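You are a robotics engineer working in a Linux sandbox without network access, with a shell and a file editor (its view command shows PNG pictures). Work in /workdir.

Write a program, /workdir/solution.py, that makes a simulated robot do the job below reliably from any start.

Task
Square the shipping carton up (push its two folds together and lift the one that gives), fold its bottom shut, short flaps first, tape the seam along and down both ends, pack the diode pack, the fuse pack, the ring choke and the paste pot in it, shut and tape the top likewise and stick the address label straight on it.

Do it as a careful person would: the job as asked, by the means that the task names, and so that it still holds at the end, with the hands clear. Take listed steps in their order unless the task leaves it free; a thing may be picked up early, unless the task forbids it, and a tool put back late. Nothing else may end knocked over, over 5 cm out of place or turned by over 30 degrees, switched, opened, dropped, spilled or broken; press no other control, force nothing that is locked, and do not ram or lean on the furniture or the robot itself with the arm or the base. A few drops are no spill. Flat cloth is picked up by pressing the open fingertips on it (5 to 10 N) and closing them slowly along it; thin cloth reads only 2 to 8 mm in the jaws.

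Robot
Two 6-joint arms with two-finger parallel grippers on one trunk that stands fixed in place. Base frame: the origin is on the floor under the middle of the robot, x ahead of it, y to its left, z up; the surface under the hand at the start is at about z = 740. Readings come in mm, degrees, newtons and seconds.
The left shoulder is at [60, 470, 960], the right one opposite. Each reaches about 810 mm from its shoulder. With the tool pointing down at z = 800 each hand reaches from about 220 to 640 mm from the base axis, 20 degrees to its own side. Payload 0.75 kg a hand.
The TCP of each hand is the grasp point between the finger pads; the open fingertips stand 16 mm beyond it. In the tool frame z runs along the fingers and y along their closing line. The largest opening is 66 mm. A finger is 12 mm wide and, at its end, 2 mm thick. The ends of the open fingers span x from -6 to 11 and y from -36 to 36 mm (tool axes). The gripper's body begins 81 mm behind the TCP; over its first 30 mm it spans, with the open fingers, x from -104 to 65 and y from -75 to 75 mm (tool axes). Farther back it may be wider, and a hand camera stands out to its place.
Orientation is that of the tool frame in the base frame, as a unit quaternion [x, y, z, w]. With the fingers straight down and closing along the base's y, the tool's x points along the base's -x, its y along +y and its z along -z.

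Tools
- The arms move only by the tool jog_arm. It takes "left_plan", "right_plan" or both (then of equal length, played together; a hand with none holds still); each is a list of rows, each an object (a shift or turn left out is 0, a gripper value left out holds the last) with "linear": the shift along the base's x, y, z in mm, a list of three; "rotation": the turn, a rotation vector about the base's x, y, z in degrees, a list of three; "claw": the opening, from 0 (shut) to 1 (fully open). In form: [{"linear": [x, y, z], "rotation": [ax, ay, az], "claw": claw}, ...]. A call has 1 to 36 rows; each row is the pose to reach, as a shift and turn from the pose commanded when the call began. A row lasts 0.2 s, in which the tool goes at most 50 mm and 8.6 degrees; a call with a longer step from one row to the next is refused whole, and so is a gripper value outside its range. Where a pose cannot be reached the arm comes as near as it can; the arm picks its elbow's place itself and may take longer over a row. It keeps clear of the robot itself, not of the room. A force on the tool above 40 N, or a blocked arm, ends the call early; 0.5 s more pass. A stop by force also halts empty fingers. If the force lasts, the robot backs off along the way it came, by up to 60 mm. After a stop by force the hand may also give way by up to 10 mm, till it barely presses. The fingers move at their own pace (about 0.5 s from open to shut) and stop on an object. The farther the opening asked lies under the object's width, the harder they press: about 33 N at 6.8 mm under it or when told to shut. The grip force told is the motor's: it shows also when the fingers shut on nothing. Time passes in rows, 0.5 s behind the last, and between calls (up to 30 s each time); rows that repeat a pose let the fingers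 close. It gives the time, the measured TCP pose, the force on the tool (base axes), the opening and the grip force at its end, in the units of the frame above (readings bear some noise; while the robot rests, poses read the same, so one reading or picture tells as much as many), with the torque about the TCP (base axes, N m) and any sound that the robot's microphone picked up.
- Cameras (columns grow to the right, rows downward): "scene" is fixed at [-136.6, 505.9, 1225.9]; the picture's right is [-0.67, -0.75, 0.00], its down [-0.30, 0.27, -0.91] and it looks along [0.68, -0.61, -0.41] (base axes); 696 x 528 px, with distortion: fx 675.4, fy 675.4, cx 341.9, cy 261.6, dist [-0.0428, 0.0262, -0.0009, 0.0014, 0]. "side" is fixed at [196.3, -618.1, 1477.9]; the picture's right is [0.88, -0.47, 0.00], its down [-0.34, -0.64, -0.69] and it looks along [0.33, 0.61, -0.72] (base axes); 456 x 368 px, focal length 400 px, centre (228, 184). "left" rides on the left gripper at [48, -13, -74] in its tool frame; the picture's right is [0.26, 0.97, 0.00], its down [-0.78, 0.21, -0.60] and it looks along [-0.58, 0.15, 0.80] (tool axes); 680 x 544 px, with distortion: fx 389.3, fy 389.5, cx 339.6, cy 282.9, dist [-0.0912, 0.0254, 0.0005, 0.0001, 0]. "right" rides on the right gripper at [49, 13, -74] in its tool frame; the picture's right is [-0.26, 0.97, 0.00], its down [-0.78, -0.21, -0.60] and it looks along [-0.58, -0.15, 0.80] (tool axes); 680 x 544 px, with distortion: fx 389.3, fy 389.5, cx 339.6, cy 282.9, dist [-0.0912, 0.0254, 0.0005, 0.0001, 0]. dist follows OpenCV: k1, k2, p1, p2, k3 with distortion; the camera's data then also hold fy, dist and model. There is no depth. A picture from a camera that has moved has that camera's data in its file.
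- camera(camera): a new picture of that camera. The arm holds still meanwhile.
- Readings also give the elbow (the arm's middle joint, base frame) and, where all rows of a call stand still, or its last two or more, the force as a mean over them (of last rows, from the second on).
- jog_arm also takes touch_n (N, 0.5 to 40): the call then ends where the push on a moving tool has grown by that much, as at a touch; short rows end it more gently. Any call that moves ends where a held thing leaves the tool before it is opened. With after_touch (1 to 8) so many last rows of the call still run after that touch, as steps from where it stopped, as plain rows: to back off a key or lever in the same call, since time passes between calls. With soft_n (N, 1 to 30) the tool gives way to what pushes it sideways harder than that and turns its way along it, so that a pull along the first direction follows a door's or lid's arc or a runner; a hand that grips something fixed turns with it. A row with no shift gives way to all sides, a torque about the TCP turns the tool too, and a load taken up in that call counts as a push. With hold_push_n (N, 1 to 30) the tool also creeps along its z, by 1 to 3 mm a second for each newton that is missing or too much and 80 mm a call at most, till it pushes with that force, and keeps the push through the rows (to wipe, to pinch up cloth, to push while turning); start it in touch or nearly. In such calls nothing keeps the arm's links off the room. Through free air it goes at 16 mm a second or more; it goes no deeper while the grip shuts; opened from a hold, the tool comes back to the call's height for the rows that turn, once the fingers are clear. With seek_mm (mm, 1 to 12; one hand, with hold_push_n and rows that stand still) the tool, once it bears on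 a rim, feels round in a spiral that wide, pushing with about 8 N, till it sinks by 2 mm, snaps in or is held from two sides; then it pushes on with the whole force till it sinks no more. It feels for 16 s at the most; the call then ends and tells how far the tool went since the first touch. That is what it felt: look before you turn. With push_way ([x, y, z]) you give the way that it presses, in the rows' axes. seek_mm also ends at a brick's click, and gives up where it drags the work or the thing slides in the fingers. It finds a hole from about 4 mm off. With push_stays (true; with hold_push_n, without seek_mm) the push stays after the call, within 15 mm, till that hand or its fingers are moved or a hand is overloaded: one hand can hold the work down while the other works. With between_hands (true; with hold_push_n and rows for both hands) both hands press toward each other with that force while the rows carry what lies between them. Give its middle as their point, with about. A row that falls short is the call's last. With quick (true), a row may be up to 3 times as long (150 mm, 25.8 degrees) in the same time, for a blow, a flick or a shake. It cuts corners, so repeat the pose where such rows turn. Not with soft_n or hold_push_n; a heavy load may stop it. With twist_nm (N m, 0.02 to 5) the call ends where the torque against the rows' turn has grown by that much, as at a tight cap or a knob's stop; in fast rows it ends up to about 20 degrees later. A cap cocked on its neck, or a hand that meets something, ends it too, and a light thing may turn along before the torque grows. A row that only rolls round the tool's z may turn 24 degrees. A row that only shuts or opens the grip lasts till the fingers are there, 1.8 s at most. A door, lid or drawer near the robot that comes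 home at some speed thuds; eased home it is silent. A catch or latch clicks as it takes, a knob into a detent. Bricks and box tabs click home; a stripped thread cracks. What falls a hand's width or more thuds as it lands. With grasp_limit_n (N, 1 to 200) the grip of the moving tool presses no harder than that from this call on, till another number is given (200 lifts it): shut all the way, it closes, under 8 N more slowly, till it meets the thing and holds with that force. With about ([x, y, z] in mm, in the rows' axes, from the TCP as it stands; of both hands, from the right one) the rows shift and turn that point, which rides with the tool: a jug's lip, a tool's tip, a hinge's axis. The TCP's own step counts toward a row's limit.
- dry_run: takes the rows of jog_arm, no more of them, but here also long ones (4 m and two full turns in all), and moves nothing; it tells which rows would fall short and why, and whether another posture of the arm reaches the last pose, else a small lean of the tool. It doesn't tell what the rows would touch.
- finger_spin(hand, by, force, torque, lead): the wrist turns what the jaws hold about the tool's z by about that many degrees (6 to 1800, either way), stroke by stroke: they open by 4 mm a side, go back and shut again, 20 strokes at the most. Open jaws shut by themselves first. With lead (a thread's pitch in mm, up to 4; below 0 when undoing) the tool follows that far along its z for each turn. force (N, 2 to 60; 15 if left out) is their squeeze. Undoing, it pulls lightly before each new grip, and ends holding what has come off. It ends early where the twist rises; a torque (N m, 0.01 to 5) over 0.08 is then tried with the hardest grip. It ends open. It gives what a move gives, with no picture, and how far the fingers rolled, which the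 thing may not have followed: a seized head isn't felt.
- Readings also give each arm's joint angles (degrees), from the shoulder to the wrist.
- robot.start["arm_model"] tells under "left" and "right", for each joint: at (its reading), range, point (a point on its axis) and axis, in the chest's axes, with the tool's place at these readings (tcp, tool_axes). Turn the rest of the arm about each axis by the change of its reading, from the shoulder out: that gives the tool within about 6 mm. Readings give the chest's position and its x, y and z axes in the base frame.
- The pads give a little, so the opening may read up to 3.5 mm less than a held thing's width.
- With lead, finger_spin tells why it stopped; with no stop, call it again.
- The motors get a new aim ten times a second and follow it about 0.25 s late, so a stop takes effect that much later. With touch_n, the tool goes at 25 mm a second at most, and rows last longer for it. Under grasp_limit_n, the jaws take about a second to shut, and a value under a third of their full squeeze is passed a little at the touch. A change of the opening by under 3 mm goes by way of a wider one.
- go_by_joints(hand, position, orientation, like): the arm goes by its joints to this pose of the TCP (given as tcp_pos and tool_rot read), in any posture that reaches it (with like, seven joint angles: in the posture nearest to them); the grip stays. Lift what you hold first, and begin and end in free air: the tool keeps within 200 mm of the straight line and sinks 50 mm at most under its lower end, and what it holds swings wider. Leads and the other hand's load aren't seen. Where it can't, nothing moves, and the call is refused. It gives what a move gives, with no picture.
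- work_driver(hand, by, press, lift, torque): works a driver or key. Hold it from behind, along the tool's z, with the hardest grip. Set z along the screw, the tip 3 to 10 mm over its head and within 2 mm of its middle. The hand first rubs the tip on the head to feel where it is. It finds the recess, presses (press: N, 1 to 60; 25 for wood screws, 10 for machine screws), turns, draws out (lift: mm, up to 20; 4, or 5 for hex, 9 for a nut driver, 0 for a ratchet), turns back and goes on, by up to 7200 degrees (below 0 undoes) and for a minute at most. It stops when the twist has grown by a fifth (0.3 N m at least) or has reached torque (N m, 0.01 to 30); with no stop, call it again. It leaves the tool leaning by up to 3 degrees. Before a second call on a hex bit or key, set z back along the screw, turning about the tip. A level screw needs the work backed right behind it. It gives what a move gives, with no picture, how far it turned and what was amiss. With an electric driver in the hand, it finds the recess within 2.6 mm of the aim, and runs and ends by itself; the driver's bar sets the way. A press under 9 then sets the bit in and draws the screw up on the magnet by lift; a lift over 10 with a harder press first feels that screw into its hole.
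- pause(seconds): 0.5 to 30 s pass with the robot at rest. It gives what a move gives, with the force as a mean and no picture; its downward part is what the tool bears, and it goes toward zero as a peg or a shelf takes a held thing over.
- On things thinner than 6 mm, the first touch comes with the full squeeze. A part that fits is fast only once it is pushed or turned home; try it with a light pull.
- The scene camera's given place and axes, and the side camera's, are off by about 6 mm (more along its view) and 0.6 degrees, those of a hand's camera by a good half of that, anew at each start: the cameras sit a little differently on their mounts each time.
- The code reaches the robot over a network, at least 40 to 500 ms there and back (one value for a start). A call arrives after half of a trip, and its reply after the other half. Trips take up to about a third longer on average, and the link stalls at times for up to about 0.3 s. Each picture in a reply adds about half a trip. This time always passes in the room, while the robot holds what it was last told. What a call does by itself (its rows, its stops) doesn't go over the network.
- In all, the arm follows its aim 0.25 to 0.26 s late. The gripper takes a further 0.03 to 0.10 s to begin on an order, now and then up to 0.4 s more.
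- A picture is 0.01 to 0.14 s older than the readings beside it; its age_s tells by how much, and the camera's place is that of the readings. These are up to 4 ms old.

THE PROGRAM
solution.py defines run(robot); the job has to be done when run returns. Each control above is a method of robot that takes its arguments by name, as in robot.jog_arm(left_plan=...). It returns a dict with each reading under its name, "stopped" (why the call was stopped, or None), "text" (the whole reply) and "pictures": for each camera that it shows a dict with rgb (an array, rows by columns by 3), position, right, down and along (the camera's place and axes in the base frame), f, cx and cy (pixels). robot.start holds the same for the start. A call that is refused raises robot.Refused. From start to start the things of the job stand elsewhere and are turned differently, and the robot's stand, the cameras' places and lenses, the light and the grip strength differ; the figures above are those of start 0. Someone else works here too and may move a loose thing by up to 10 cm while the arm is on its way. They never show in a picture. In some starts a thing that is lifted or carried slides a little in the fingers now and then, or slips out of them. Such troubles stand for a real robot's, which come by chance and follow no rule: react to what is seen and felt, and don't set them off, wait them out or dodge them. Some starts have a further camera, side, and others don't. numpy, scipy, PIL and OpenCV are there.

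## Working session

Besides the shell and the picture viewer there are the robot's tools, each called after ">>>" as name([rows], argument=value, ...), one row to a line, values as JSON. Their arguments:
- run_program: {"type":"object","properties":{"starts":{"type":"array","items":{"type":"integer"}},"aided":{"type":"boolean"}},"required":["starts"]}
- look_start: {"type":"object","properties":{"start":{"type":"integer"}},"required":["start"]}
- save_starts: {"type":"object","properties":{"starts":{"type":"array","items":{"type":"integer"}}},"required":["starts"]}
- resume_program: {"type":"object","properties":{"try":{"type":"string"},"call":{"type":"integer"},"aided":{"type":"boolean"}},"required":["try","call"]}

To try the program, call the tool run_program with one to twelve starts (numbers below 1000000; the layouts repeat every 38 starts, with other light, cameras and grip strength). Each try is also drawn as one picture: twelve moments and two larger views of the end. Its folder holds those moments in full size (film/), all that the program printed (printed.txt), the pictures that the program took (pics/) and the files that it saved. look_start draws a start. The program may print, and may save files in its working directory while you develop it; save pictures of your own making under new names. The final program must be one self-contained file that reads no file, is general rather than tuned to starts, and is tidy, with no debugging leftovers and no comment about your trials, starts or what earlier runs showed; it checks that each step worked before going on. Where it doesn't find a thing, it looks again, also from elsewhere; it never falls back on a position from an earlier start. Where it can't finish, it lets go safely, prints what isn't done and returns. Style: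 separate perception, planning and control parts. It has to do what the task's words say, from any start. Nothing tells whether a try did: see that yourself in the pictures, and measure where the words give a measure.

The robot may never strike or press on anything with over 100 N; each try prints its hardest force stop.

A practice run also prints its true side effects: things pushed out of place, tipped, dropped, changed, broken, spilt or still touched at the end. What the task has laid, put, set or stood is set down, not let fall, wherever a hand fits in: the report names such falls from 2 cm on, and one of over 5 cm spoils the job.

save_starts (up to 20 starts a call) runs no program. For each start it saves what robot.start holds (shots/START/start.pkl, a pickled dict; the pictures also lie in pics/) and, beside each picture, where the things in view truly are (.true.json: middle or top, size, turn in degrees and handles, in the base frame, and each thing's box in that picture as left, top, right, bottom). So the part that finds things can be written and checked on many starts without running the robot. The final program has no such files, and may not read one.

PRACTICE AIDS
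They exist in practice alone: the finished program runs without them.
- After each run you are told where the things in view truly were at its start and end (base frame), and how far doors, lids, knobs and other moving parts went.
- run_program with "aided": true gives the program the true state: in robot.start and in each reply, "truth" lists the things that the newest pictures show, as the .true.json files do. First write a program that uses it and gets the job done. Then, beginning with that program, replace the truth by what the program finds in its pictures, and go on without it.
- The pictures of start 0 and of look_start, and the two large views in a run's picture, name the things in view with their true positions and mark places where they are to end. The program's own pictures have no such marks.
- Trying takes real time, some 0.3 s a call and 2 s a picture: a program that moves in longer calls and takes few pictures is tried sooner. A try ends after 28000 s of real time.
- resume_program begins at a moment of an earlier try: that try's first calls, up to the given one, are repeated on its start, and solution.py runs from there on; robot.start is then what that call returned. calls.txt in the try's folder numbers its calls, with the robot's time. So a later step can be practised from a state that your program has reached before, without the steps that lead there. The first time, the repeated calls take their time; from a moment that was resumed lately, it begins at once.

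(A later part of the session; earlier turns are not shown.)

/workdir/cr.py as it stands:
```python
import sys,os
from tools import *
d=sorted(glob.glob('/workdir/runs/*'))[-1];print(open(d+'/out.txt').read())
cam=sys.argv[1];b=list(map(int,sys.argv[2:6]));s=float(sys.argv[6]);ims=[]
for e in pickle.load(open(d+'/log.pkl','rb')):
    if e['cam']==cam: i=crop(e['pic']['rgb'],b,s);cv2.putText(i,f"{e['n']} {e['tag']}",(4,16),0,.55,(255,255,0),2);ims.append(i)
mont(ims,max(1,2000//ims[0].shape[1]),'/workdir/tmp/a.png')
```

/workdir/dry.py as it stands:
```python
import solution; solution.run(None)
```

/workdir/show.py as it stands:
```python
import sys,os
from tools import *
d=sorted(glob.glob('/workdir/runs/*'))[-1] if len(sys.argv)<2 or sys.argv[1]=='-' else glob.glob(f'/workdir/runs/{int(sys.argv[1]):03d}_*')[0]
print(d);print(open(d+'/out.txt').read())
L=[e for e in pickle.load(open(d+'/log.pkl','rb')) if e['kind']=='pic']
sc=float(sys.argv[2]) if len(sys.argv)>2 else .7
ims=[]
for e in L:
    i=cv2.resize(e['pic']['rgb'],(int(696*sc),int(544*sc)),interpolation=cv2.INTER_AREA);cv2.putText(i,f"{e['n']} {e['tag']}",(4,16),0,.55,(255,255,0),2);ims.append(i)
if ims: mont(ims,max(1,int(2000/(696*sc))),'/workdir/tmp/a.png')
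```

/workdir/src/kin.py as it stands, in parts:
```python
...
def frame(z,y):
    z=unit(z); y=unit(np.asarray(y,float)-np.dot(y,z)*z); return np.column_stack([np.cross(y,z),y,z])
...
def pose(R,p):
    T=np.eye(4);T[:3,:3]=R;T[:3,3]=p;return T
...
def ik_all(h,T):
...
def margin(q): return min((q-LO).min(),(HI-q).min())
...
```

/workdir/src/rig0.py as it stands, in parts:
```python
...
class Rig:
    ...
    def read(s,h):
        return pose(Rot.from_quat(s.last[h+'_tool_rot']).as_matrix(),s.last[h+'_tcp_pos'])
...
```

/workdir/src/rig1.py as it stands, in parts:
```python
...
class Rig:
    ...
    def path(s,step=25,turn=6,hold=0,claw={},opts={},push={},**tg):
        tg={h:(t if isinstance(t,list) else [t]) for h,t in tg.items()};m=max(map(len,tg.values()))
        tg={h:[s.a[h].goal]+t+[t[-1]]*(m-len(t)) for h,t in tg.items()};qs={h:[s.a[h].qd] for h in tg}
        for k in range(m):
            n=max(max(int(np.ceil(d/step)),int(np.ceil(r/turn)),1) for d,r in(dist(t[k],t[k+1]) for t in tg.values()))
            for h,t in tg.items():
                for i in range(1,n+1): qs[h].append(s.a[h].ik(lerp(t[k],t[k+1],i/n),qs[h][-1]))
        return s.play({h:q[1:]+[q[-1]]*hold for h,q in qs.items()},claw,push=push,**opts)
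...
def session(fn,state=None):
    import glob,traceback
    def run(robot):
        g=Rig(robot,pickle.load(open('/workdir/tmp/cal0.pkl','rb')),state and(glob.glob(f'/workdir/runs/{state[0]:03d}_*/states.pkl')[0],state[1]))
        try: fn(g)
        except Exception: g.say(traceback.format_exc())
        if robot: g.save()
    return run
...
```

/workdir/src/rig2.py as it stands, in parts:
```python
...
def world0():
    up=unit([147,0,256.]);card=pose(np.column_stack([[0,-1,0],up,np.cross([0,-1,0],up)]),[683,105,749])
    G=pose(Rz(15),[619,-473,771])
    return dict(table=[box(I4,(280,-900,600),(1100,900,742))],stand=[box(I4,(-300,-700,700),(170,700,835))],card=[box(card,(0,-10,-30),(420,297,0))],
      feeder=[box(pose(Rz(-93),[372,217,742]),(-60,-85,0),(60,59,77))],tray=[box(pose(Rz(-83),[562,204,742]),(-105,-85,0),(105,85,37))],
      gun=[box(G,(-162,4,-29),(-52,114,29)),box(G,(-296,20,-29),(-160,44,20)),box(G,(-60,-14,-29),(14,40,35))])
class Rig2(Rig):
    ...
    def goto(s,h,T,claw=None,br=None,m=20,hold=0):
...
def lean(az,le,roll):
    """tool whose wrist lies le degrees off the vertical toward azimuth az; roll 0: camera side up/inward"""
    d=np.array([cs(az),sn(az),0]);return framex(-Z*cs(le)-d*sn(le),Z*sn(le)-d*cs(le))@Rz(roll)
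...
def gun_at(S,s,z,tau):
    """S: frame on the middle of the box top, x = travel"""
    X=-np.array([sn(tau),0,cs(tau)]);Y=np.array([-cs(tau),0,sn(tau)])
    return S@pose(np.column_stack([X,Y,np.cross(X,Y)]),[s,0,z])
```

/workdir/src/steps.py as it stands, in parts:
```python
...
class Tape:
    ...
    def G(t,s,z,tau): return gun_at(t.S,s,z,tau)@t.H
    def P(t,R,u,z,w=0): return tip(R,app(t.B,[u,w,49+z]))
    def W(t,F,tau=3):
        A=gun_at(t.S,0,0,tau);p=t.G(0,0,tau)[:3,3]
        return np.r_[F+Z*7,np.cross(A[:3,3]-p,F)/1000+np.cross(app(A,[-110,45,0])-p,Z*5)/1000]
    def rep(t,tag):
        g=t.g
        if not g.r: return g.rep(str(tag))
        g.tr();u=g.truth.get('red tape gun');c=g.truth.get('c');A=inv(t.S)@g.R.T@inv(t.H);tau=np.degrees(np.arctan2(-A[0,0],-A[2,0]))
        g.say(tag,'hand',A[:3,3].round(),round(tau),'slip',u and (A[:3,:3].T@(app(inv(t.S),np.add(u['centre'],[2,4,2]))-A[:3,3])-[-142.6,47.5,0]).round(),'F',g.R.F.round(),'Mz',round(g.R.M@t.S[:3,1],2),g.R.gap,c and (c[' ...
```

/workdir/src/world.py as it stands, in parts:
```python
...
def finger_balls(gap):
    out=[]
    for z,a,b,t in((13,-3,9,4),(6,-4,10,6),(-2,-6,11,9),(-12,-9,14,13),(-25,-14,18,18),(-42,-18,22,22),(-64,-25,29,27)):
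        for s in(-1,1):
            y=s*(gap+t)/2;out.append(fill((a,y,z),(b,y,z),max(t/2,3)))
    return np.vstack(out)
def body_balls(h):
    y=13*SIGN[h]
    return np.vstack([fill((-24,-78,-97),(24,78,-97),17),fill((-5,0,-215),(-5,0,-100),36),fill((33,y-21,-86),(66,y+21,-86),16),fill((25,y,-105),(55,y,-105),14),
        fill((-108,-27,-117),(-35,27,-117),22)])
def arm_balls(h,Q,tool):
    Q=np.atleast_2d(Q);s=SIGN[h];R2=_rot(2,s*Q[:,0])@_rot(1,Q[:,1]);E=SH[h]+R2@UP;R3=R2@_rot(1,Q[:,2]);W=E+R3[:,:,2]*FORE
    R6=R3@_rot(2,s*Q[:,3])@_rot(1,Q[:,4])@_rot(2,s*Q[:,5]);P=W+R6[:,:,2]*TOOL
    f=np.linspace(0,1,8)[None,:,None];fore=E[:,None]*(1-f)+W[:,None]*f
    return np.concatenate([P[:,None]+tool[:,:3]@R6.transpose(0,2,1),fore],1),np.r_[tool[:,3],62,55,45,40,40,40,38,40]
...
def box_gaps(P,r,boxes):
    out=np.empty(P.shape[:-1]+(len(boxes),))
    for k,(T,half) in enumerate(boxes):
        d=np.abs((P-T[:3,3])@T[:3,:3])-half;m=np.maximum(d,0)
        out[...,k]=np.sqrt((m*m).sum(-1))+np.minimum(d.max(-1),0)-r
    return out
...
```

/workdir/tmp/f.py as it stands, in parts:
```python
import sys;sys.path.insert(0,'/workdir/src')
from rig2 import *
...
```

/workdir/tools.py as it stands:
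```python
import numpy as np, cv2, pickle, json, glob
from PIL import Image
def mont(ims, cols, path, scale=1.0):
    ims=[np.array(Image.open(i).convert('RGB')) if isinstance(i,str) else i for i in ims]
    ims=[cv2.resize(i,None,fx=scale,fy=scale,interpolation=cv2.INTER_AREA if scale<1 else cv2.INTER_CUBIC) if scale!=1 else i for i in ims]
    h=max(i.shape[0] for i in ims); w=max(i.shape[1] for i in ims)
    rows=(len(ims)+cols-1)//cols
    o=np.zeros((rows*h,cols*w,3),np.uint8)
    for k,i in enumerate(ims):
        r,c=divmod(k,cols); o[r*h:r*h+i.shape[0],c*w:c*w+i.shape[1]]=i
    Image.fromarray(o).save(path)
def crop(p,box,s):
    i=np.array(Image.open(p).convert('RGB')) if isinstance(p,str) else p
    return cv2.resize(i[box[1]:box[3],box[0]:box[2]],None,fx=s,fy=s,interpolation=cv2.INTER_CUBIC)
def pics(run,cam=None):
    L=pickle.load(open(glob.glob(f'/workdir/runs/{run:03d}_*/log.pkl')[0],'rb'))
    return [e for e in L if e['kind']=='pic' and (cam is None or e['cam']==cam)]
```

>>> resume_program(try="037_start0", call=195, aided=true)

```text
start 0: the program ran to its end; ended at 488 s after 7 calls; force stops 0; side effects: parcel back bottom is still touched; parcel front bottom is still touched; parcel gun is still touched; picture: runs/039_start0/film.png
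truly, at the start (base frame, mm): shipping carton middle [476.0, -103.0, 742.0], turned -80.0 degrees; diode pack middle [593.0, 246.0, 759.0], turned -83.0 degrees; shipping carton inside top [437.0, -110.0, 813.0], turned -80.0 degrees; fuse pack middle [604.0, 150.0, 760.0], turned -83.0 degrees; ring choke middle [517.0, 240.0, 756.0], turned -83.0 degrees; paste pot middle [528.0, 146.0, 760.0], turned -83.0 degrees; address label middle [344.0, 214.0, 815.0], turned -93.0 degrees; label feeder middle [370.0, 213.0, 777.0], turned -93.0 degrees; shipping carton left bottom flap middle [395.0, -87.0, 748.0], turned to 0.0 degrees (shut 90.0, open 0.0); shipping carton front bottom flap middle [396.0, -117.0, 742.0], turned to 0.0 degrees (shut 90.0, open 0.0); shipping carton left wall middle [471.0, -74.0, 748.0], turned to 2.0 degrees (shut 90.0, open 0.0); shipping carton back bottom flap middle [419.0, -255.0, 751.0], turned to 0.0 degrees (shut 90.0, open 0.0); goods tray middle [560.0, 200.0, 746.0], turned -83.0 degrees; shipping carton left top flap middle [548.0, -61.0, 748.0], turned to 0.0 degrees (shut 90.0, open 0.0); shipping carton right bottom flap middle [428.0, -284.0, 744.0], turned to -0.0 degrees (shut 90.0, open 0.0); shipping carton back wall middle [499.0, -241.0, 751.0], turned to 178.0 degrees (shut 90.0, open 0.0)
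truly, at the end (base frame, mm): shipping carton middle [404.0, -192.0, 856.0], turned -4.0 degrees; diode pack middle [593.0, 246.0, 759.0], turned -83.0 degrees; shipping carton inside top [409.0, -120.0, 896.0], turned -4.0 degrees; fuse pack middle [604.0, 150.0, 760.0], turned -83.0 degrees; ring choke middle [517.0, 240.0, 756.0], turned -83.0 degrees; paste pot middle [528.0, 146.0, 760.0], turned -83.0 degrees; address label middle [344.0, 214.0, 815.0], turned -93.0 degrees; shipping carton left bottom flap middle [346.0, -117.0, 898.0], turned to 90.0 degrees (shut 90.0, open 0.0); shipping carton back bottom flap middle [419.0, -85.0, 902.0], turned to 90.3 degrees (shut 90.0, open 0.0); shipping carton left wall middle [311.0, -113.0, 856.0], turned to 87.3 degrees (shut 90.0, open 0.0); shipping carton front bottom flap middle [407.0, -156.0, 902.0], turned to 90.3 degrees (shut 90.0, open 0.0); red tape gun middle [564.0, -137.0, 992.0], turned -5.0 degrees; shipping carton back wall middle [421.0, -49.0, 856.0], turned to 92.7 degrees (shut 90.0, open 0.0); shipping carton right bottom flap middle [479.0, -124.0, 898.0], turned to 90.0 degrees (shut 90.0, open 0.0); shipping carton left top flap middle [311.0, -113.0, 779.0], turned to 0.0 degrees (shut 90.0, open 0.0); shipping carton back top flap middle [421.0, -50.0, 775.0], turned to 1.3 degrees (shut 90.0, open 0.0)
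truly, parts that move: shipping carton left bottom flap turns from 90 (shut) to 0 (open) degrees: 0 at the start, 0 to 90 on the way, 90 at the end; shipping carton front bottom flap turns from 90 (shut) to 0 (open) degrees: 0 at the start, 0 to 90.3 on the way, 90.3 at the end; shipping carton left wall turns from 90 (shut) to 0 (open) degrees: 2 at the start, 2 to 87.3 on the way, 87.3 at the end; shipping carton back bottom flap turns from 90 (shut) to 0 (open) degrees: 0 at the start, 0 to 90.3 on the way, 90.3 at the end; shipping carton left top flap turns from 90 (shut) to 0 (open) degrees: 0 at the start, 0 to 0 on the way, 0 at the end; shipping carton right bottom flap turns from 90 (shut) to 0 (open) degrees: -0 at the start, -0 to 90 on the way, 90 at the end; shipping carton back wall turns from 90 (shut) to 0 (open) degrees: 178 at the start, 92.7 to 178 on the way, 92.7 at the end; shipping carton back top flap turns from 90 (shut) to 0 (open) degrees: 1.2 at the start, 1.2 to 1.3 on the way, 1.3 at the end
```

```bash
cd /workdir; python3 show.py
```

```text
/workdir/runs/039_start0
195 [ 411.  -116.5  858. ]
195  hand [-118.    7.  -57.] 8 slip [6. 3. 6.] F [17.  4. -8.] Mz 0.4 21.7 ([404.0, -192.0, 856.0], -4.0) 90.3 90.3
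196 2 hand [-119.    3.  -52.] 5 slip [6. 3. 6.] F [-11.  -3.  -3.] Mz 0.28 21.7 ([404.0, -192.0, 856.0], -4.0) 90.3 90.3
197 3 hand [-119.    3.  -53.] 5 slip [6. 3. 6.] F [-3. -2. -2.] Mz 0.48 21.7 ([404.0, -192.0, 856.0], -4.0) 90.3 90.3
198 4 hand [-118.    3.  -53.] 5 slip [7. 3. 6.] F [ 0. -2. -4.] Mz 0.55 21.7 ([404.0, -192.0, 856.0], -4.0) 90.3 90.3
199 5 hand [-117.    3.  -53.] 5 slip [7. 3. 6.] F [-2. -3. -4.] Mz 0.66 21.7 ([404.0, -192.0, 856.0], -4.0) 90.3 90.3
200 6 hand [-115.    3.  -53.] 4 slip [6. 4. 6.] F [-2. -4. -3.] Mz 0.74 21.7 ([404.0, -192.0, 856.0], -4.0) 90.3 90.3
201 7 hand [-112.    2.  -52.] 3 slip [6. 4. 6.] F [-1. -3. -2.] Mz 0.81 22.0 ([404.0, -192.0, 856.0], -4.0) 90.3 90.3
202 8 hand [-108.    0.  -52.] 3 slip [6. 6. 6.] F [ 6. -0. -3.] Mz 0.86 22.1 ([404.0, -192.0, 856.0], -4.0) 90.3 90.3
```

```bash
cd /workdir; cat > solution.py <<'E'
import sys; sys.path.insert(0,'/workdir/src')
from steps import *
def job(g):
    t=Tape(g,(411,-116,-4));G=t.G;t.rep('')
    for z in(-45,-38,-30,-22,-14,-7,0):
        g.path(right=G(-116,z,5),hold=2,step=3);t.rep(z)
run=session(job,(39,202))
E
python3 dry.py | grep -E "near|WARN|rror|race"
```

```text
(no output)
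```

>>> resume_program(try="039_start0", call=202, aided=true)

```text
start 0: the program ran to its end; ended at 500 s after 7 calls; force stops 0; side effects: parcel back bottom is still touched; parcel front bottom is still touched; parcel gun is still touched; picture: runs/040_start0/film.png
truly, at the start (base frame, mm): shipping carton middle [476.0, -103.0, 742.0], turned -80.0 degrees; diode pack middle [593.0, 246.0, 759.0], turned -83.0 degrees; shipping carton inside top [437.0, -110.0, 813.0], turned -80.0 degrees; fuse pack middle [604.0, 150.0, 760.0], turned -83.0 degrees; ring choke middle [517.0, 240.0, 756.0], turned -83.0 degrees; paste pot middle [528.0, 146.0, 760.0], turned -83.0 degrees; address label middle [344.0, 214.0, 815.0], turned -93.0 degrees; label feeder middle [370.0, 213.0, 777.0], turned -93.0 degrees; shipping carton left bottom flap middle [395.0, -87.0, 748.0], turned to 0.0 degrees (shut 90.0, open 0.0); shipping carton front bottom flap middle [396.0, -117.0, 742.0], turned to 0.0 degrees (shut 90.0, open 0.0); shipping carton left wall middle [471.0, -74.0, 748.0], turned to 2.0 degrees (shut 90.0, open 0.0); shipping carton back bottom flap middle [419.0, -255.0, 751.0], turned to 0.0 degrees (shut 90.0, open 0.0); goods tray middle [560.0, 200.0, 746.0], turned -83.0 degrees; shipping carton left top flap middle [548.0, -61.0, 748.0], turned to 0.0 degrees (shut 90.0, open 0.0); shipping carton right bottom flap middle [428.0, -284.0, 744.0], turned to -0.0 degrees (shut 90.0, open 0.0); shipping carton back wall middle [499.0, -241.0, 751.0], turned to 178.0 degrees (shut 90.0, open 0.0)
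truly, at the end (base frame, mm): shipping carton middle [404.0, -192.0, 856.0], turned -4.0 degrees; diode pack middle [593.0, 246.0, 759.0], turned -83.0 degrees; shipping carton inside top [410.0, -120.0, 896.0], turned -4.0 degrees; fuse pack middle [604.0, 150.0, 760.0], turned -83.0 degrees; ring choke middle [517.0, 240.0, 756.0], turned -83.0 degrees; paste pot middle [528.0, 146.0, 760.0], turned -83.0 degrees; address label middle [344.0, 214.0, 815.0], turned -93.0 degrees; shipping carton left bottom flap middle [347.0, -117.0, 898.0], turned to 90.0 degrees (shut 90.0, open 0.0); shipping carton back bottom flap middle [419.0, -85.0, 902.0], turned to 90.3 degrees (shut 90.0, open 0.0); shipping carton left wall middle [311.0, -113.0, 856.0], turned to 87.3 degrees (shut 90.0, open 0.0); shipping carton front bottom flap middle [407.0, -156.0, 902.0], turned to 90.3 degrees (shut 90.0, open 0.0); red tape gun middle [564.0, -134.0, 1037.0], turned -7.0 degrees; shipping carton back wall middle [421.0, -49.0, 856.0], turned to 92.7 degrees (shut 90.0, open 0.0); shipping carton right bottom flap middle [479.0, -124.0, 898.0], turned to 90.0 degrees (shut 90.0, open 0.0); shipping carton left top flap middle [311.0, -113.0, 779.0], turned to 0.0 degrees (shut 90.0, open 0.0); shipping carton back top flap middle [421.0, -50.0, 775.0], turned to 1.3 degrees (shut 90.0, open 0.0)
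truly, parts that move: shipping carton left bottom flap turns from 90 (shut) to 0 (open) degrees: 0 at the start, 0 to 90 on the way, 90 at the end; shipping carton front bottom flap turns from 90 (shut) to 0 (open) degrees: 0 at the start, 0 to 90.3 on the way, 90.3 at the end; shipping carton left wall turns from 90 (shut) to 0 (open) degrees: 2 at the start, 2 to 87.3 on the way, 87.3 at the end; shipping carton back bottom flap turns from 90 (shut) to 0 (open) degrees: 0 at the start, 0 to 90.3 on the way, 90.3 at the end; shipping carton left top flap turns from 90 (shut) to 0 (open) degrees: 0 at the start, 0 to 0 on the way, 0 at the end; shipping carton right bottom flap turns from 90 (shut) to 0 (open) degrees: -0 at the start, -0 to 90 on the way, 90 at the end; shipping carton back wall turns from 90 (shut) to 0 (open) degrees: 178 at the start, 92.7 to 178 on the way, 92.7 at the end; shipping carton back top flap turns from 90 (shut) to 0 (open) degrees: 1.2 at the start, 1.2 to 1.3 on the way, 1.3 at the end
```

```bash
cd /workdir; python3 show.py
```

```text
/workdir/runs/040_start0
202 [ 411.  -116.5  858. ]
202  hand [-108.    0.  -52.] 3 slip [6. 6. 6.] F [ 6. -0. -3.] Mz 0.86 22.1 ([404.0, -192.0, 856.0], -4.0) 90.3 90.3
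203 -45 hand [-104.   -0.  -51.] 1 slip [5. 7. 6.] F [  6.  -0. -11.] Mz 0.83 22.5 ([404.0, -192.0, 856.0], -4.0) 90.3 90.3
204 -38 hand [-104.   -1.  -42.] 1 slip [6. 7. 6.] F [ 13.   2. -10.] Mz 0.73 22.5 ([404.0, -192.0, 856.0], -4.0) 90.3 90.3
205 !! ['heard: rip']
205 -30 hand [-104.   -1.  -37.] 2 slip [6. 7. 6.] F [  8.   0. -11.] Mz 0.81 22.5 ([404.0, -192.0, 856.0], -4.0) 90.3 90.3
206 !! ['heard: rip']
206 -22 hand [-104.   -1.  -27.] 2 slip [5. 7. 6.] F [  7.   0. -11.] Mz 0.84 22.5 ([404.0, -192.0, 856.0], -4.0) 90.3 90.3
207 -14 hand [-104.   -1.  -20.] 2 slip [5. 7. 6.] F [  8.   1. -11.] Mz 0.83 22.5 ([404.0, -192.0, 856.0], -4.0) 90.3 90.3
208 !! ['heard: rip']
208 -7 hand [-104.   -2.  -13.] 1 slip [5. 7. 7.] F [  7.  -1. -10.] Mz 0.75 22.5 ([404.0, -192.0, 856.0], -4.0) 90.3 90.3
209 0 hand [-104.   -2.   -7.] 1 slip [5. 7. 6.] F [  8.   1. -11.] Mz 0.77 22.5 ([404.0, -192.0, 856.0], -4.0) 90.3 90.3
```

```bash
cd /workdir; cat > solution.py <<'E'
import sys; sys.path.insert(0,'/workdir/src')
from steps import *
def job(g):
    t=Tape(g,(411,-116,-4));G=t.G;t.rep('')
    g.path(right=G(-125,-36,5),push=dict(right=t.W(t.X*0)),hold=2);t.rep('free')
    for f in np.arange(1,7.1,.6):
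        g.path(right=G(-116,-36,5),push=dict(right=t.W(t.X*f)),hold=3);t.rep(round(f,1))
        if g.r and 'rip' in g.last['text']: break
    for z in(-25,-14,-3): g.path(right=G(-116,z,5),step=3);t.rep(z)
    for a in(20,45,70,90):
        n=np.array([-cs(a),sn(a)]);g.path(right=G(-103.5+12.5*n[0],4+12.5*n[1],5),push=dict(right=t.W(t.X*f*cs(a)-Z*5*sn(a))),step=3,hold=1);t.rep(f'edge{a}')
    g.pic('scene');g.path(right=G(-60,14,3),step=5);t.rep('top');g.pic('scene')
run=session(job,(37,195))
E
python3 dry.py | grep -E "near|WARN|rror|race"
```

```text
(no output)
```

>>> resume_program(try="037_start0", call=195, aided=true)

```text
start 0: the program ran to its end; ended at 494 s after 12 calls; force stops 0; side effects: parcel back bottom is still touched; parcel front bottom is still touched; parcel gun is still touched; parcel gun does not stay where it was left; picture: runs/041_start0/film.png
truly, at the start (base frame, mm): shipping carton middle [476.0, -103.0, 742.0], turned -80.0 degrees; diode pack middle [593.0, 246.0, 759.0], turned -83.0 degrees; shipping carton inside top [437.0, -110.0, 813.0], turned -80.0 degrees; fuse pack middle [604.0, 150.0, 760.0], turned -83.0 degrees; ring choke middle [517.0, 240.0, 756.0], turned -83.0 degrees; paste pot middle [528.0, 146.0, 760.0], turned -83.0 degrees; address label middle [344.0, 214.0, 815.0], turned -93.0 degrees; label feeder middle [370.0, 213.0, 777.0], turned -93.0 degrees; shipping carton left bottom flap middle [395.0, -87.0, 748.0], turned to 0.0 degrees (shut 90.0, open 0.0); shipping carton front bottom flap middle [396.0, -117.0, 742.0], turned to 0.0 degrees (shut 90.0, open 0.0); shipping carton left wall middle [471.0, -74.0, 748.0], turned to 2.0 degrees (shut 90.0, open 0.0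); shipping carton back bottom flap middle [419.0, -255.0, 751.0], turned to 0.0 degrees (shut 90.0, open 0.0); goods tray middle [560.0, 200.0, 746.0], turned -83.0 degrees; shipping carton left top flap middle [548.0, -61.0, 748.0], turned to 0.0 degrees (shut 90.0, open 0.0); shipping carton right bottom flap middle [428.0, -284.0, 744.0], turned to -0.0 degrees (shut 90.0, open 0.0); shipping carton back wall middle [499.0, -241.0, 751.0], turned to 178.0 degrees (shut 90.0, open 0.0)
truly, at the end (base frame, mm): shipping carton middle [404.0, -192.0, 856.0], turned -4.0 degrees; diode pack middle [593.0, 246.0, 759.0], turned -83.0 degrees; shipping carton inside top [409.0, -121.0, 896.0], turned -4.0 degrees; fuse pack middle [604.0, 150.0, 760.0], turned -83.0 degrees; ring choke middle [517.0, 240.0, 756.0], turned -83.0 degrees; paste pot middle [528.0, 146.0, 760.0], turned -83.0 degrees; address label middle [344.0, 214.0, 815.0], turned -93.0 degrees; shipping carton left bottom flap middle [346.0, -117.0, 898.0], turned to 90.0 degrees (shut 90.0, open 0.0); shipping carton back bottom flap middle [418.0, -85.0, 902.0], turned to 90.3 degrees (shut 90.0, open 0.0); shipping carton left wall middle [311.0, -113.0, 856.0], turned to 87.2 degrees (shut 90.0, open 0.0); shipping carton front bottom flap middle [407.0, -157.0, 902.0], turned to 90.3 degrees (shut 90.0, open 0.0); red tape gun middle [531.0, -148.0, 1061.0], turned -10.0 degrees; shipping carton back wall middle [421.0, -49.0, 856.0], turned to 92.8 degrees (shut 90.0, open 0.0); shipping carton right bottom flap middle [479.0, -124.0, 898.0], turned to 90.0 degrees (shut 90.0, open 0.0); shipping carton left top flap middle [311.0, -113.0, 779.0], turned to 0.0 degrees (shut 90.0, open 0.0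); shipping carton back top flap middle [421.0, -50.0, 775.0], turned to 1.1 degrees (shut 90.0, open 0.0)
truly, parts that move: shipping carton left bottom flap turns from 90 (shut) to 0 (open) degrees: 0 at the start, 0 to 90 on the way, 90 at the end; shipping carton front bottom flap turns from 90 (shut) to 0 (open) degrees: 0 at the start, 0 to 90.3 on the way, 90.3 at the end; shipping carton left wall turns from 90 (shut) to 0 (open) degrees: 2 at the start, 2 to 87.2 on the way, 87.2 at the end; shipping carton back bottom flap turns from 90 (shut) to 0 (open) degrees: 0 at the start, 0 to 90.3 on the way, 90.3 at the end; shipping carton left top flap turns from 90 (shut) to 0 (open) degrees: 0 at the start, 0 to 0 on the way, 0 at the end; shipping carton right bottom flap turns from 90 (shut) to 0 (open) degrees: -0 at the start, -0 to 90 on the way, 90 at the end; shipping carton back wall turns from 90 (shut) to 0 (open) degrees: 178 at the start, 92.8 to 178 on the way, 92.8 at the end; shipping carton back top flap turns from 90 (shut) to 0 (open) degrees: 1.2 at the start, 1.1 to 1.2 on the way, 1.1 at the end
```

```bash
cd /workdir; python3 show.py
```

```text
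/workdir/runs/041_start0
195 [ 411.  -116.5  858. ]
195  hand [-118.    7.  -57.] 8 slip [6. 3. 6.] F [17.  4. -8.] Mz 0.4 21.7 ([404.0, -192.0, 856.0], -4.0) 90.3 90.3
196 free hand [-128.    2.  -37.] 5 slip [7. 2. 7.] F [-14.  -4.  -3.] Mz -0.13 21.7 ([404.0, -192.0, 856.0], -4.0) 90.3 90.3
197 1.0 hand [-119.    4.  -43.] 5 slip [7. 2. 6.] F [11.  4. -8.] Mz 0.17 21.7 ([404.0, -192.0, 856.0], -4.0) 90.3 90.3
198 -25 hand [-119.    3.  -33.] 5 slip [6. 3. 5.] F [  6.   1. -11.] Mz 0.12 21.7 ([404.0, -192.0, 856.0], -4.0) 90.3 90.3
199 -14 hand [-119.    3.  -21.] 5 slip [7. 3. 6.] F [  5.   1. -11.] Mz 0.14 21.7 ([404.0, -192.0, 856.0], -4.0) 90.3 90.3
200 -3 hand [-119.    2.  -10.] 5 slip [6. 3. 6.] F [  6.   2. -12.] Mz 0.12 21.7 ([404.0, -192.0, 856.0], -4.0) 90.3 90.3
201 edge20 hand [-119.    3.    2.] 5 slip [6. 3. 6.] F [  5.   0. -10.] Mz 0.02 21.7 ([404.0, -192.0, 856.0], -4.0) 90.3 90.3
202 edge45 hand [-117.    5.    4.] 5 slip [7. 3. 6.] F [17.  5. -6.] Mz 0.03 21.7 ([404.0, -192.0, 856.0], -4.0) 90.3 90.3
203 edge70 hand [-116.    6.    5.] 6 slip [6. 3. 6.] F [18.  5. -5.] Mz 0.12 21.7 ([404.0, -192.0, 856.0], -4.0) 90.3 90.3
204 edge90 hand [-115.    8.    7.] 7 slip [6. 3. 5.] F [18.  4. -5.] Mz 0.16 21.7 ([404.0, -192.0, 856.0], -4.0) 90.3 90.3
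206 top hand [-92.  12.  13.] 9 slip [6. 6. 6.] F [16.  2. -2.] Mz 0.73 22.2 ([404.0, -192.0, 856.0], -4.0) 90.3 90.3
```

```bash
cd /workdir; cat > solution.py <<'E'
import sys; sys.path.insert(0,'/workdir/src')
from steps import *
def job(g):
    t=Tape(g,(411,-116,-4));G=t.G;t.rep('')
    g.path(right=G(-125,-32,5),push=dict(right=t.W(t.X*0)),hold=2);t.rep('free')
    for f in np.arange(1,8.1,.7):
        g.path(right=G(-116,-32,5),push=dict(right=t.W(t.X*f)),hold=3);t.rep(round(f,1))
        if g.r and 'heard' in g.last['text']: break
    for z in(-20,-8,4): g.path(right=G(-116,z,5),step=3);t.rep(z)
    g.path(right=G(-112,24,5),push=dict(right=t.W(t.X*0)),step=3);t.rep('above');g.pic('scene')
    g.path(right=G(-92,22,5),step=3);t.rep('over');g.pic('scene')
    g.path(right=G(-92,13,5),push=dict(right=t.W(-Z*8)),step=3,hold=1);t.rep('down')
    g.pic('scene');g.path(right=G(-5,13,0),step=5);t.rep('top');g.pic('scene')
    R1=lean(90,45,0)
    g.path(left=g.L.goal,push=dict(left=Z*0),hold=1);g.path(left=sh(g.L.goal,[-10,10,50]))
    g.goto('left',t.P(R1,-10,30,62),claw=0);g.path(left=t.P(R1,-10,1,50),push=dict(left=-Z*15),step=6);t.rep('side')
    g.path(right=G(50,13,35),step=5,turn=3,push=dict(right=t.W(-Z*6,35)));t.rep('top')
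    g.path(right=G(103,13,70),step=5,turn=3,push=dict(right=t.W(-Z*5,70)));t.rep('top');g.pic('scene')
    g.path(right=[G(114,10,70),G(118,0,70)],step=3,push=dict(right=t.W(-t.X*2,70)));t.rep('edge');g.pic('scene')
    for z in(-8,-20,-32,-44):
        g.path(right=G(116,z,70),step=3,push=dict(right=t.W(-t.X*5,70)));t.rep(z)
    g.pic('scene')
    for a in(55,42,32,22):
        g.path(right=G(116,-44,a),turn=3,push=dict(right=t.W(-t.X*4,a)));t.rep(f'tau{a}');g.pic('scene')
run=session(job,(37,195))
E
python3 dry.py | grep -E "near|WARN|rror|race|-44|tau"
```

```text
195 -44 [ 49.  38.  72.  45.  41. 114.] [ 73.   9. 155. 164.  76. -67.]
195 tau55 [ 49.  38.  72.  45.  41. 114.] [ 65.  -1. 152. 153.  65. -44.]
195 tau42 [ 49.  38.  72.  45.  41. 114.] [ 56.  -5. 148. 141.  60. -22.]
195 tau32 [ 49.  38.  72.  45.  41. 114.] [ 50.  -5. 144. 133.  59.  -5.]
195 tau22 [ 49.  38.  72.  45.  41. 114.] [ 44.  -4. 139. 125.  60.  11.]
```

>>> resume_program(try="037_start0", call=195, aided=true)

```text
start 0: the program ran to its end; ended at 550 s after 44 calls; force stops 0; side effects: parcel back bottom is still touched; parcel gun is still touched; picture: runs/042_start0/film.png
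truly, at the start (base frame, mm): shipping carton middle [476.0, -103.0, 742.0], turned -80.0 degrees; diode pack middle [593.0, 246.0, 759.0], turned -83.0 degrees; shipping carton inside top [437.0, -110.0, 813.0], turned -80.0 degrees; fuse pack middle [604.0, 150.0, 760.0], turned -83.0 degrees; ring choke middle [517.0, 240.0, 756.0], turned -83.0 degrees; paste pot middle [528.0, 146.0, 760.0], turned -83.0 degrees; address label middle [344.0, 214.0, 815.0], turned -93.0 degrees; label feeder middle [370.0, 213.0, 777.0], turned -93.0 degrees; shipping carton left bottom flap middle [395.0, -87.0, 748.0], turned to 0.0 degrees (shut 90.0, open 0.0); shipping carton front bottom flap middle [396.0, -117.0, 742.0], turned to 0.0 degrees (shut 90.0, open 0.0); shipping carton left wall middle [471.0, -74.0, 748.0], turned to 2.0 degrees (shut 90.0, open 0.0); shipping carton back bottom flap middle [419.0, -255.0, 751.0], turned to 0.0 degrees (shut 90.0, open 0.0); goods tray middle [560.0, 200.0, 746.0], turned -83.0 degrees; shipping carton left top flap middle [548.0, -61.0, 748.0], turned to 0.0 degrees (shut 90.0, open 0.0); shipping carton right bottom flap middle [428.0, -284.0, 744.0], turned to -0.0 degrees (shut 90.0, open 0.0); shipping carton back wall middle [499.0, -241.0, 751.0], turned to 178.0 degrees (shut 90.0, open 0.0)
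truly, at the end (base frame, mm): shipping carton middle [423.0, -192.0, 856.0], turned 1.0 degrees; diode pack middle [593.0, 246.0, 759.0], turned -83.0 degrees; shipping carton inside top [422.0, -120.0, 896.0], turned 1.0 degrees; fuse pack middle [604.0, 150.0, 760.0], turned -83.0 degrees; ring choke middle [517.0, 240.0, 756.0], turned -83.0 degrees; paste pot middle [528.0, 146.0, 760.0], turned -83.0 degrees; address label middle [344.0, 214.0, 815.0], turned -93.0 degrees; shipping carton back bottom flap middle [427.0, -84.0, 902.0], turned to 90.3 degrees (shut 90.0, open 0.0); shipping carton back wall middle [427.0, -48.0, 856.0], turned to 92.7 degrees (shut 90.0, open 0.0); red tape gun middle [285.0, -119.0, 1029.0], turned -26.0 degrees; shipping carton left bottom flap middle [359.0, -122.0, 898.0], turned to 90.0 degrees (shut 90.0, open 0.0); shipping carton right bottom flap middle [491.0, -118.0, 898.0], turned to 90.0 degrees (shut 90.0, open 0.0); shipping carton front bottom flap middle [422.0, -156.0, 902.0], turned to 90.3 degrees (shut 90.0, open 0.0); shipping carton left wall middle [323.0, -121.0, 856.0], turned to 87.3 degrees (shut 90.0, open 0.0); shipping carton back top flap middle [427.0, -47.0, 775.0], turned to -1.5 degrees (shut 90.0, open 0.0); shipping carton left top flap middle [323.0, -121.0, 779.0], turned to 0.0 degrees (shut 90.0, open 0.0)
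truly, parts that move: shipping carton left bottom flap turns from 90 (shut) to 0 (open) degrees: 0 at the start, 0 to 90 on the way, 90 at the end; shipping carton front bottom flap turns from 90 (shut) to 0 (open) degrees: 0 at the start, 0 to 90.3 on the way, 90.3 at the end; shipping carton left wall turns from 90 (shut) to 0 (open) degrees: 2 at the start, 2 to 87.3 on the way, 87.3 at the end; shipping carton back bottom flap turns from 90 (shut) to 0 (open) degrees: 0 at the start, 0 to 90.3 on the way, 90.3 at the end; shipping carton left top flap turns from 90 (shut) to 0 (open) degrees: 0 at the start, 0 to 0 on the way, 0 at the end; shipping carton right bottom flap turns from 90 (shut) to 0 (open) degrees: -0 at the start, -0 to 90 on the way, 90 at the end; shipping carton back wall turns from 90 (shut) to 0 (open) degrees: 178 at the start, 92.7 to 178 on the way, 92.7 at the end; shipping carton back top flap turns from 90 (shut) to 0 (open) degrees: 1.2 at the start, -1.5 to 2 on the way, -1.5 at the end
```

```bash
cd /workdir; python3 cr.py scene 280 120 540 360 1.5 | sed 's/(\[4.*//' 
```

```text
195 [ 411.  -116.5  858. ]
195  hand [-118.    7.  -57.] 8 slip [6. 3. 6.] F [17.  4. -8.] Mz 0.4 21.7 
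196 free hand [-129.    2.  -32.] 5 slip [6. 3. 7.] F [-14.  -4.  -3.] Mz -0.15 21.7 
197 1.0 hand [-119.    3.  -40.] 5 slip [6. 3. 6.] F [14.  5. -9.] Mz 0.07 21.7 
198 1.7 hand [-119.    3.  -40.] 5 slip [6. 3. 6.] F [17.  4. -8.] Mz 0.2 21.7 
199 2.4 hand [-119.    2.  -38.] 5 slip [6. 2. 6.] F [16.  5. -8.] Mz 0.43 21.7 
200 3.1 hand [-118.    3.  -38.] 5 slip [6. 3. 6.] F [14.  3. -8.] Mz 0.47 21.7 
201 3.8 hand [-118.    2.  -38.] 5 slip [7. 3. 6.] F [ 17.   4. -10.] Mz 0.52 21.7 
202 4.5 hand [-116.    3.  -37.] 4 slip [6. 4. 6.] F [10.  1. -8.] Mz 0.66 21.7 
203 5.2 hand [-116.    3.  -37.] 4 slip [6. 3. 6.] F [14.  3. -8.] Mz 0.77 21.7 
204 !! ['heard: rip']
204 5.9 hand [-113.    3.  -37.] 4 slip [6. 4. 6.] F [ 9.  1. -8.] Mz 0.8 21.8 
205 !! ['heard: rip']
205 -20 hand [-113.    1.  -28.] 3 slip [6. 5. 6.] F [  6.  -0. -12.] Mz 0.72 21.8 
206 !! ['heard: rip']
206 -8 hand [-113.    1.  -15.] 4 slip [6. 5. 6.] F [  8.   1. -11.] Mz 0.76 21.8 
207 4 hand [-113.    0.   -2.] 3 slip [6. 5. 6.] F [  8.   0. -11.] Mz 0.73 21.8 
208 above hand [-111.   -1.   18.] 5 slip [7. 4. 6.] F [ 4.  0. -9.] Mz -0.16 21.6 
210 over hand [-95.   1.  17.] 5 slip [7. 3. 5.] F [15.  5. -6.] Mz -0.09 21.6 
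212 !! ['heard: rip']
212 down hand [-97.  -3.  16.] 6 slip [7. 3. 6.] F [ 6.  3. 10.] Mz -0.13 21.6 
214 !! ['heard: rip, rip, rip']
214 top hand [-15.   3.  16.] 2 slip [7. 3. 5.] F [10.  2.  3.] Mz -0.09 21.6 
219 joints left [ 0.1 -0.   0.2  1.3 -0.4 -1. ] 1.8 t: 514.5
221 side hand [-12.   2.  15.] 2 slip [7. 3. 6.] F [6. 2. 3.] Mz -0.23 21.6 
222 !! ['heard: rip, rip, rip']
222 top hand [47.  3. 14.] 36 slip [6. 4. 4.] F [ 8.  4. -2.] Mz 0.32 21.6 
223 !! ['heard: rip, rip, rip']
223 top hand [102.   4.   8.] 70 slip [7. 4. 1.] F [1. 2. 6.] Mz 0.45 21.6 
225 edge hand [114.   2.   3.] 72 slip [7. 3. 2.] F [-1.  1.  4.] Mz -0.26 21.6 
227 -8 hand [113.  -1.   4.] 74 slip [7. 4. 2.] F [-7.  2.  5.] Mz -0.29 21.6 
228 -20 hand [109.  -3.   3.] 77 slip [8. 4. 3.] F [-6.  1.  7.] Mz 0.2 21.6 
229 -32 hand [109.  -5.  -0.] 79 slip [7. 4. 3.] F [-7.  1.  7.] Mz 0.54 21.6 
230 -44 hand [112.  -6. -10.] 80 slip [5. 7. 3.] F [-5.  2.  9.] Mz 0.78 22.2 
232 tau55 hand [109. -12.  -7.] 65 slip [4. 8. 5.] F [-9.  1. -0.] Mz 0.37 22.2 
234 tau42 hand [110. -20.  -4.] 51 slip [3. 8. 8.] F [-14.  -1.   9.] Mz 0.2 22.4 
236 !! ['heard: snap']
236 tau32 hand [ 97.  -3. -24.] 38 slip [ 4.  3. 11.] F [-3.  0.  1.] Mz -0.36 21.8 
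238 tau22 hand [101. -13. -23.] 29 slip [ 1.  3. 14.] F [-10.  -0.  11.] Mz -0.15 21.7 
```

View /workdir/tmp/a.png

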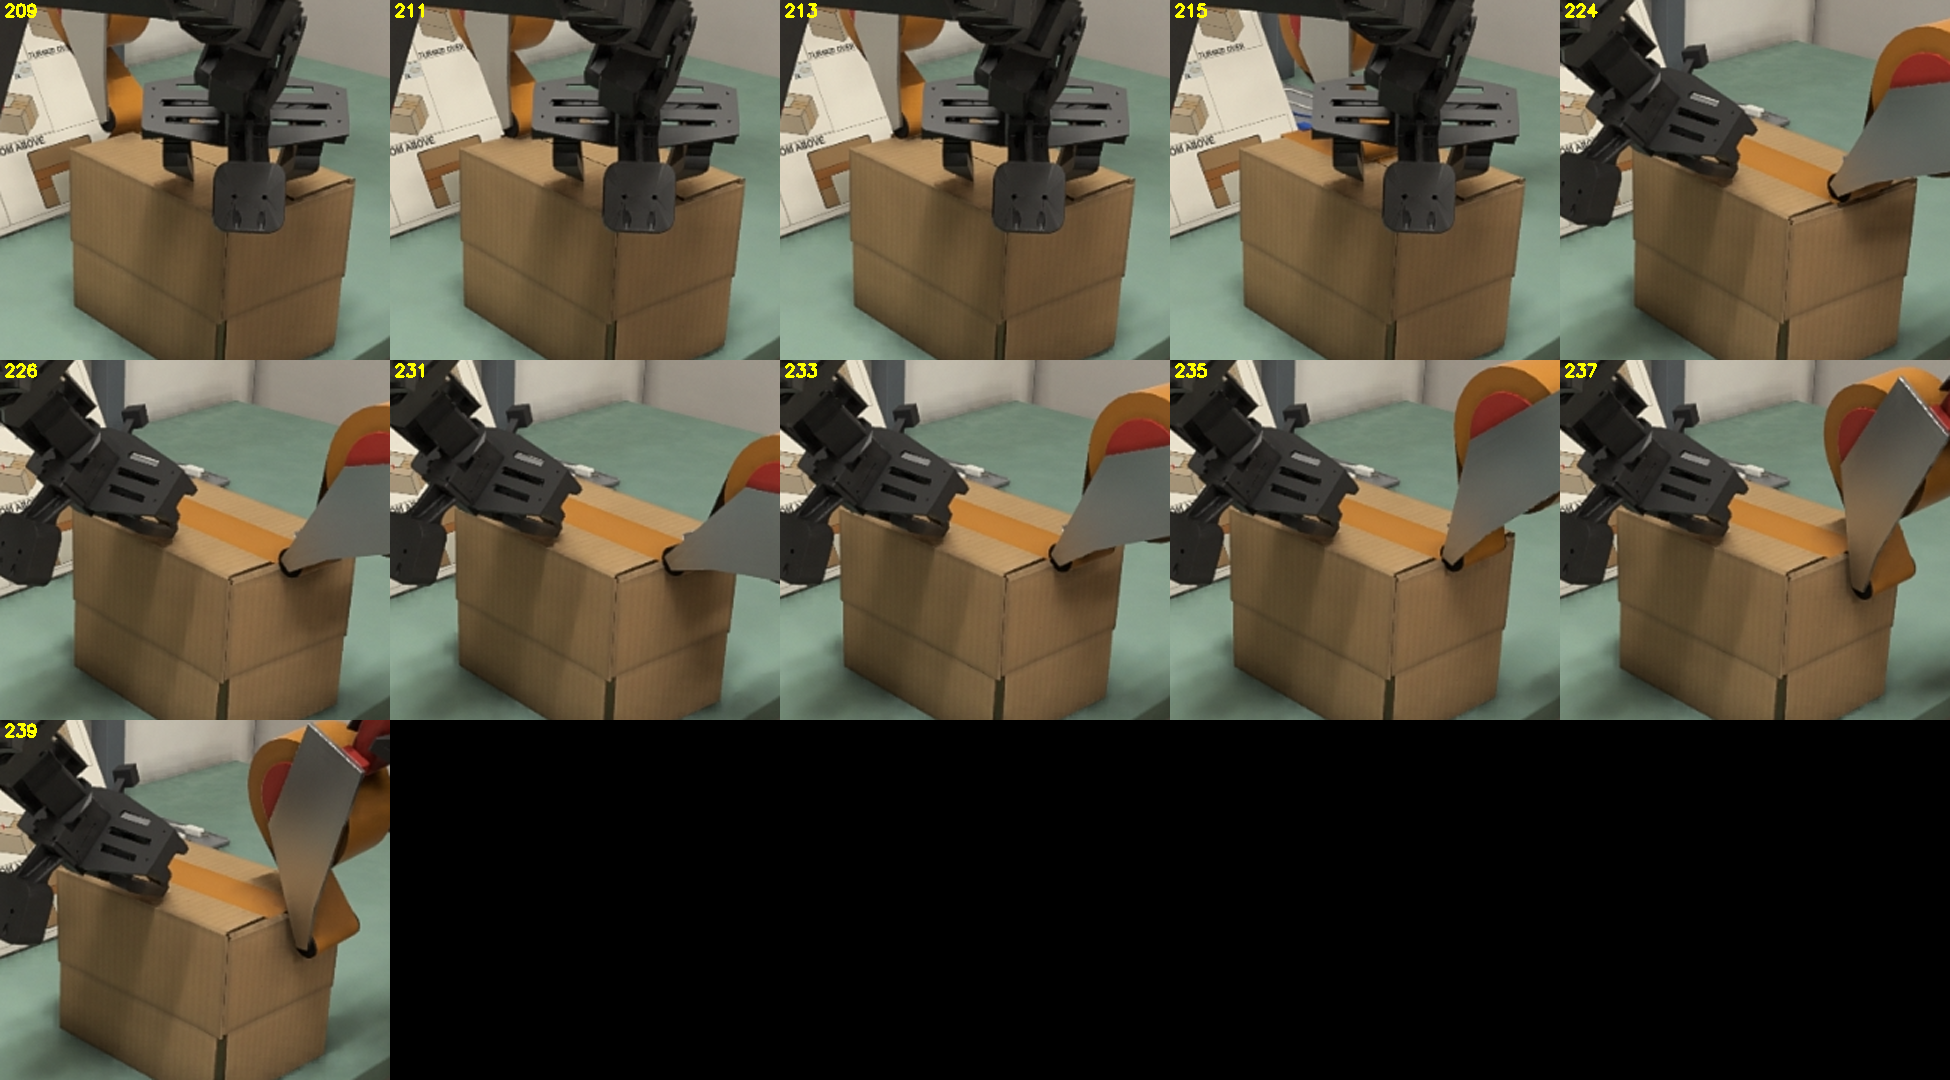

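```bash
cd /workdir
cat > tmp/s.py <<'E'
import sys;sys.path.insert(0,'/workdir/src')
from steps import *
W=world0();res=[]
def Hb(b,flip,X=-192): return pose(frame([sn(b),0,-cs(b)],[0,flip,0]),[X,32,0])@pose(np.eye(3),[0,0,10])
tool=np.vstack([finger_balls(22)[::6],body_balls('right')]);obs=W['table']+W['stand']+W['card']
for te in(60,75):
 for b in(0,20,30,41):
  for flip in(1,-1):
   Hh=Hb(b,flip);out=[]
   way=[(-128,-38,4),(-116,20,4),(-60,13,4),(0,13,10),(30,13,25),(60,13,40),(85,13,te-10),(110,13,te),(125,-45,te),(116,-45,te-15),(116,-45,33)]
   L=[gun_at(I4,*w)@Hh for w in way]
   for az in range(60,300,15):
    for x in(400,430,460):
     for y in(-170,-130,-90,-50):
      for br in(0,1):
        sc=99;why=''
        for top in(907,838):
            S=pose(Rz(az),[x,y,top]);Q=[ik_all('right',S@l) for l in L]
            if not all(Q): sc=-99;break
            Q=np.array([q[br] for q in Q]);d=dict(lim=min(margin(q) for q in Q),sing=np.abs(Q[:,4]).min()-10,elb=Q[:,2].min()-58,jump=70-np.abs(np.diff(Q,axis=0)).max())
            if min(d.values())>0: P,r=arm_balls('right',Q,tool);d['obs']=box_gaps(P,r,obs).min()
            k=min(d,key=d.get)
            if d[k]<sc: sc=d[k];why=k
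        out.append((int(sc),az,x,y,br,why))
   out.sort(reverse=True);seen=set();o=[]
   for e in out:
       if e[1] not in seen and e[0]>0: seen.add(e[1]);o.append(e)
   print(te,b,flip,o[:4],flush=True)
E
time python3 tmp/s.py
```

```text
60 0 1 [(11, 105, 400, -170, 0, 'lim'), (8, 180, 400, -90, 0, 'obs'), (4, 165, 460, -170, 0, 'lim')]
60 0 -1 [(20, 120, 430, -170, 1, 'sing'), (13, 135, 460, -50, 1, 'obs'), (12, 105, 400, -170, 1, 'elb'), (8, 180, 400, -90, 1, 'obs')]
60 20 1 []
60 20 -1 [(4, 180, 400, -130, 1, 'elb'), (2, 165, 460, -130, 1, 'sing')]
60 30 1 []
60 30 -1 []
60 41 1 []
60 41 -1 [(14, 135, 460, -130, 0, 'elb'), (13, 150, 400, -90, 0, 'jump')]
75 0 1 []
75 0 -1 []
75 20 1 []
75 20 -1 []
75 30 1 []
75 30 -1 []
75 41 1 []
75 41 -1 []
real	0m12.052s
user	0m11.918s
sys	0m0.157s
```

```bash
cd /workdir; python3 - <<'E'
s=open('tmp/s.py').read()
s=s.replace("for te in(60,75):","for te,ts in((50,4),(50,-15),(58,-15)):").replace("for b in(0,20,30,41):","for b in(20,30,41,50,65,85):").replace("Hh=Hb(b,flip)","Hh=Hb(b,flip,-192 if b<45 else -215)")
s=s.replace("way=[(-128,-38,4),(-116,20,4),(-60,13,4),(0,13,10),(30,13,25),(60,13,40),(85,13,te-10),(110,13,te),(125,-45,te),(116,-45,te-15),(116,-45,33)]","way=[(-128,-38,ts),(-116,20,ts),(-60,13,(ts+4)/2),(0,13,10),(30,13,22),(60,13,34),(85,13,te-8),(110,13,te),(125,-42,te),(116,-42,42),(116,-42,33)]").replace("print(te,b","print(te,ts,b")
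s=s.replace("range(60,300,15)","range(70,200,10)").replace("(400,430,460)","(390,420,450,480)").replace("(-170,-130,-90,-50)","(-190,-160,-130,-100,-70)").replace("o[:4]","o[:3]")
open('tmp/s.py','w').write(s)
E
time python3 tmp/s.py
```

```text
50 4 20 1 [(3, 180, 420, -190, 0, 'elb'), (1, 190, 390, -190, 0, 'elb'), (1, 110, 390, -160, 1, 'sing')]
50 4 20 -1 [(5, 170, 450, -190, 1, 'sing'), (4, 180, 390, -100, 1, 'elb'), (1, 190, 390, -190, 1, 'elb')]
50 4 30 1 []
50 4 30 -1 []
50 4 41 1 []
50 4 41 -1 [(15, 140, 450, -100, 0, 'sing'), (14, 130, 480, -160, 0, 'sing'), (13, 150, 420, -100, 0, 'sing')]
50 4 50 1 []
50 4 50 -1 [(25, 140, 390, -190, 0, 'elb'), (18, 150, 390, -190, 0, 'elb'), (12, 130, 390, -190, 0, 'elb')]
50 4 65 1 []
50 4 65 -1 [(10, 140, 390, -190, 0, 'elb'), (2, 150, 390, -190, 0, 'elb')]
50 4 85 1 []
50 4 85 -1 []
50 -15 20 1 []
50 -15 20 -1 []
50 -15 30 1 []
50 -15 30 -1 []
50 -15 41 1 []
50 -15 41 -1 [(13, 140, 390, -100, 0, 'jump'), (13, 130, 450, -160, 0, 'jump'), (10, 150, 390, -160, 0, 'elb')]
50 -15 50 1 []
50 -15 50 -1 [(12, 130, 390, -190, 0, 'elb'), (9, 140, 390, -190, 0, 'elb')]
50 -15 65 1 []
50 -15 65 -1 []
50 -15 85 1 []
50 -15 85 -1 []
58 -15 20 1 []
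58 -15 20 -1 []
58 -15 30 1 []
58 -15 30 -1 []
58 -15 41 1 []
58 -15 41 -1 [(13, 140, 390, -100, 0, 'jump'), (13, 130, 450, -160, 0, 'jump'), (10, 150, 390, -160, 0, 'elb')]
58 -15 50 1 []
58 -15 50 -1 [(9, 140, 390, -190, 0, 'elb'), (8, 130, 420, -190, 0, 'elb')]
58 -15 65 1 []
58 -15 65 -1 []
58 -15 85 1 []
58 -15 85 -1 []
real	0m35.803s
user	0m35.843s
sys	0m0.112s
```

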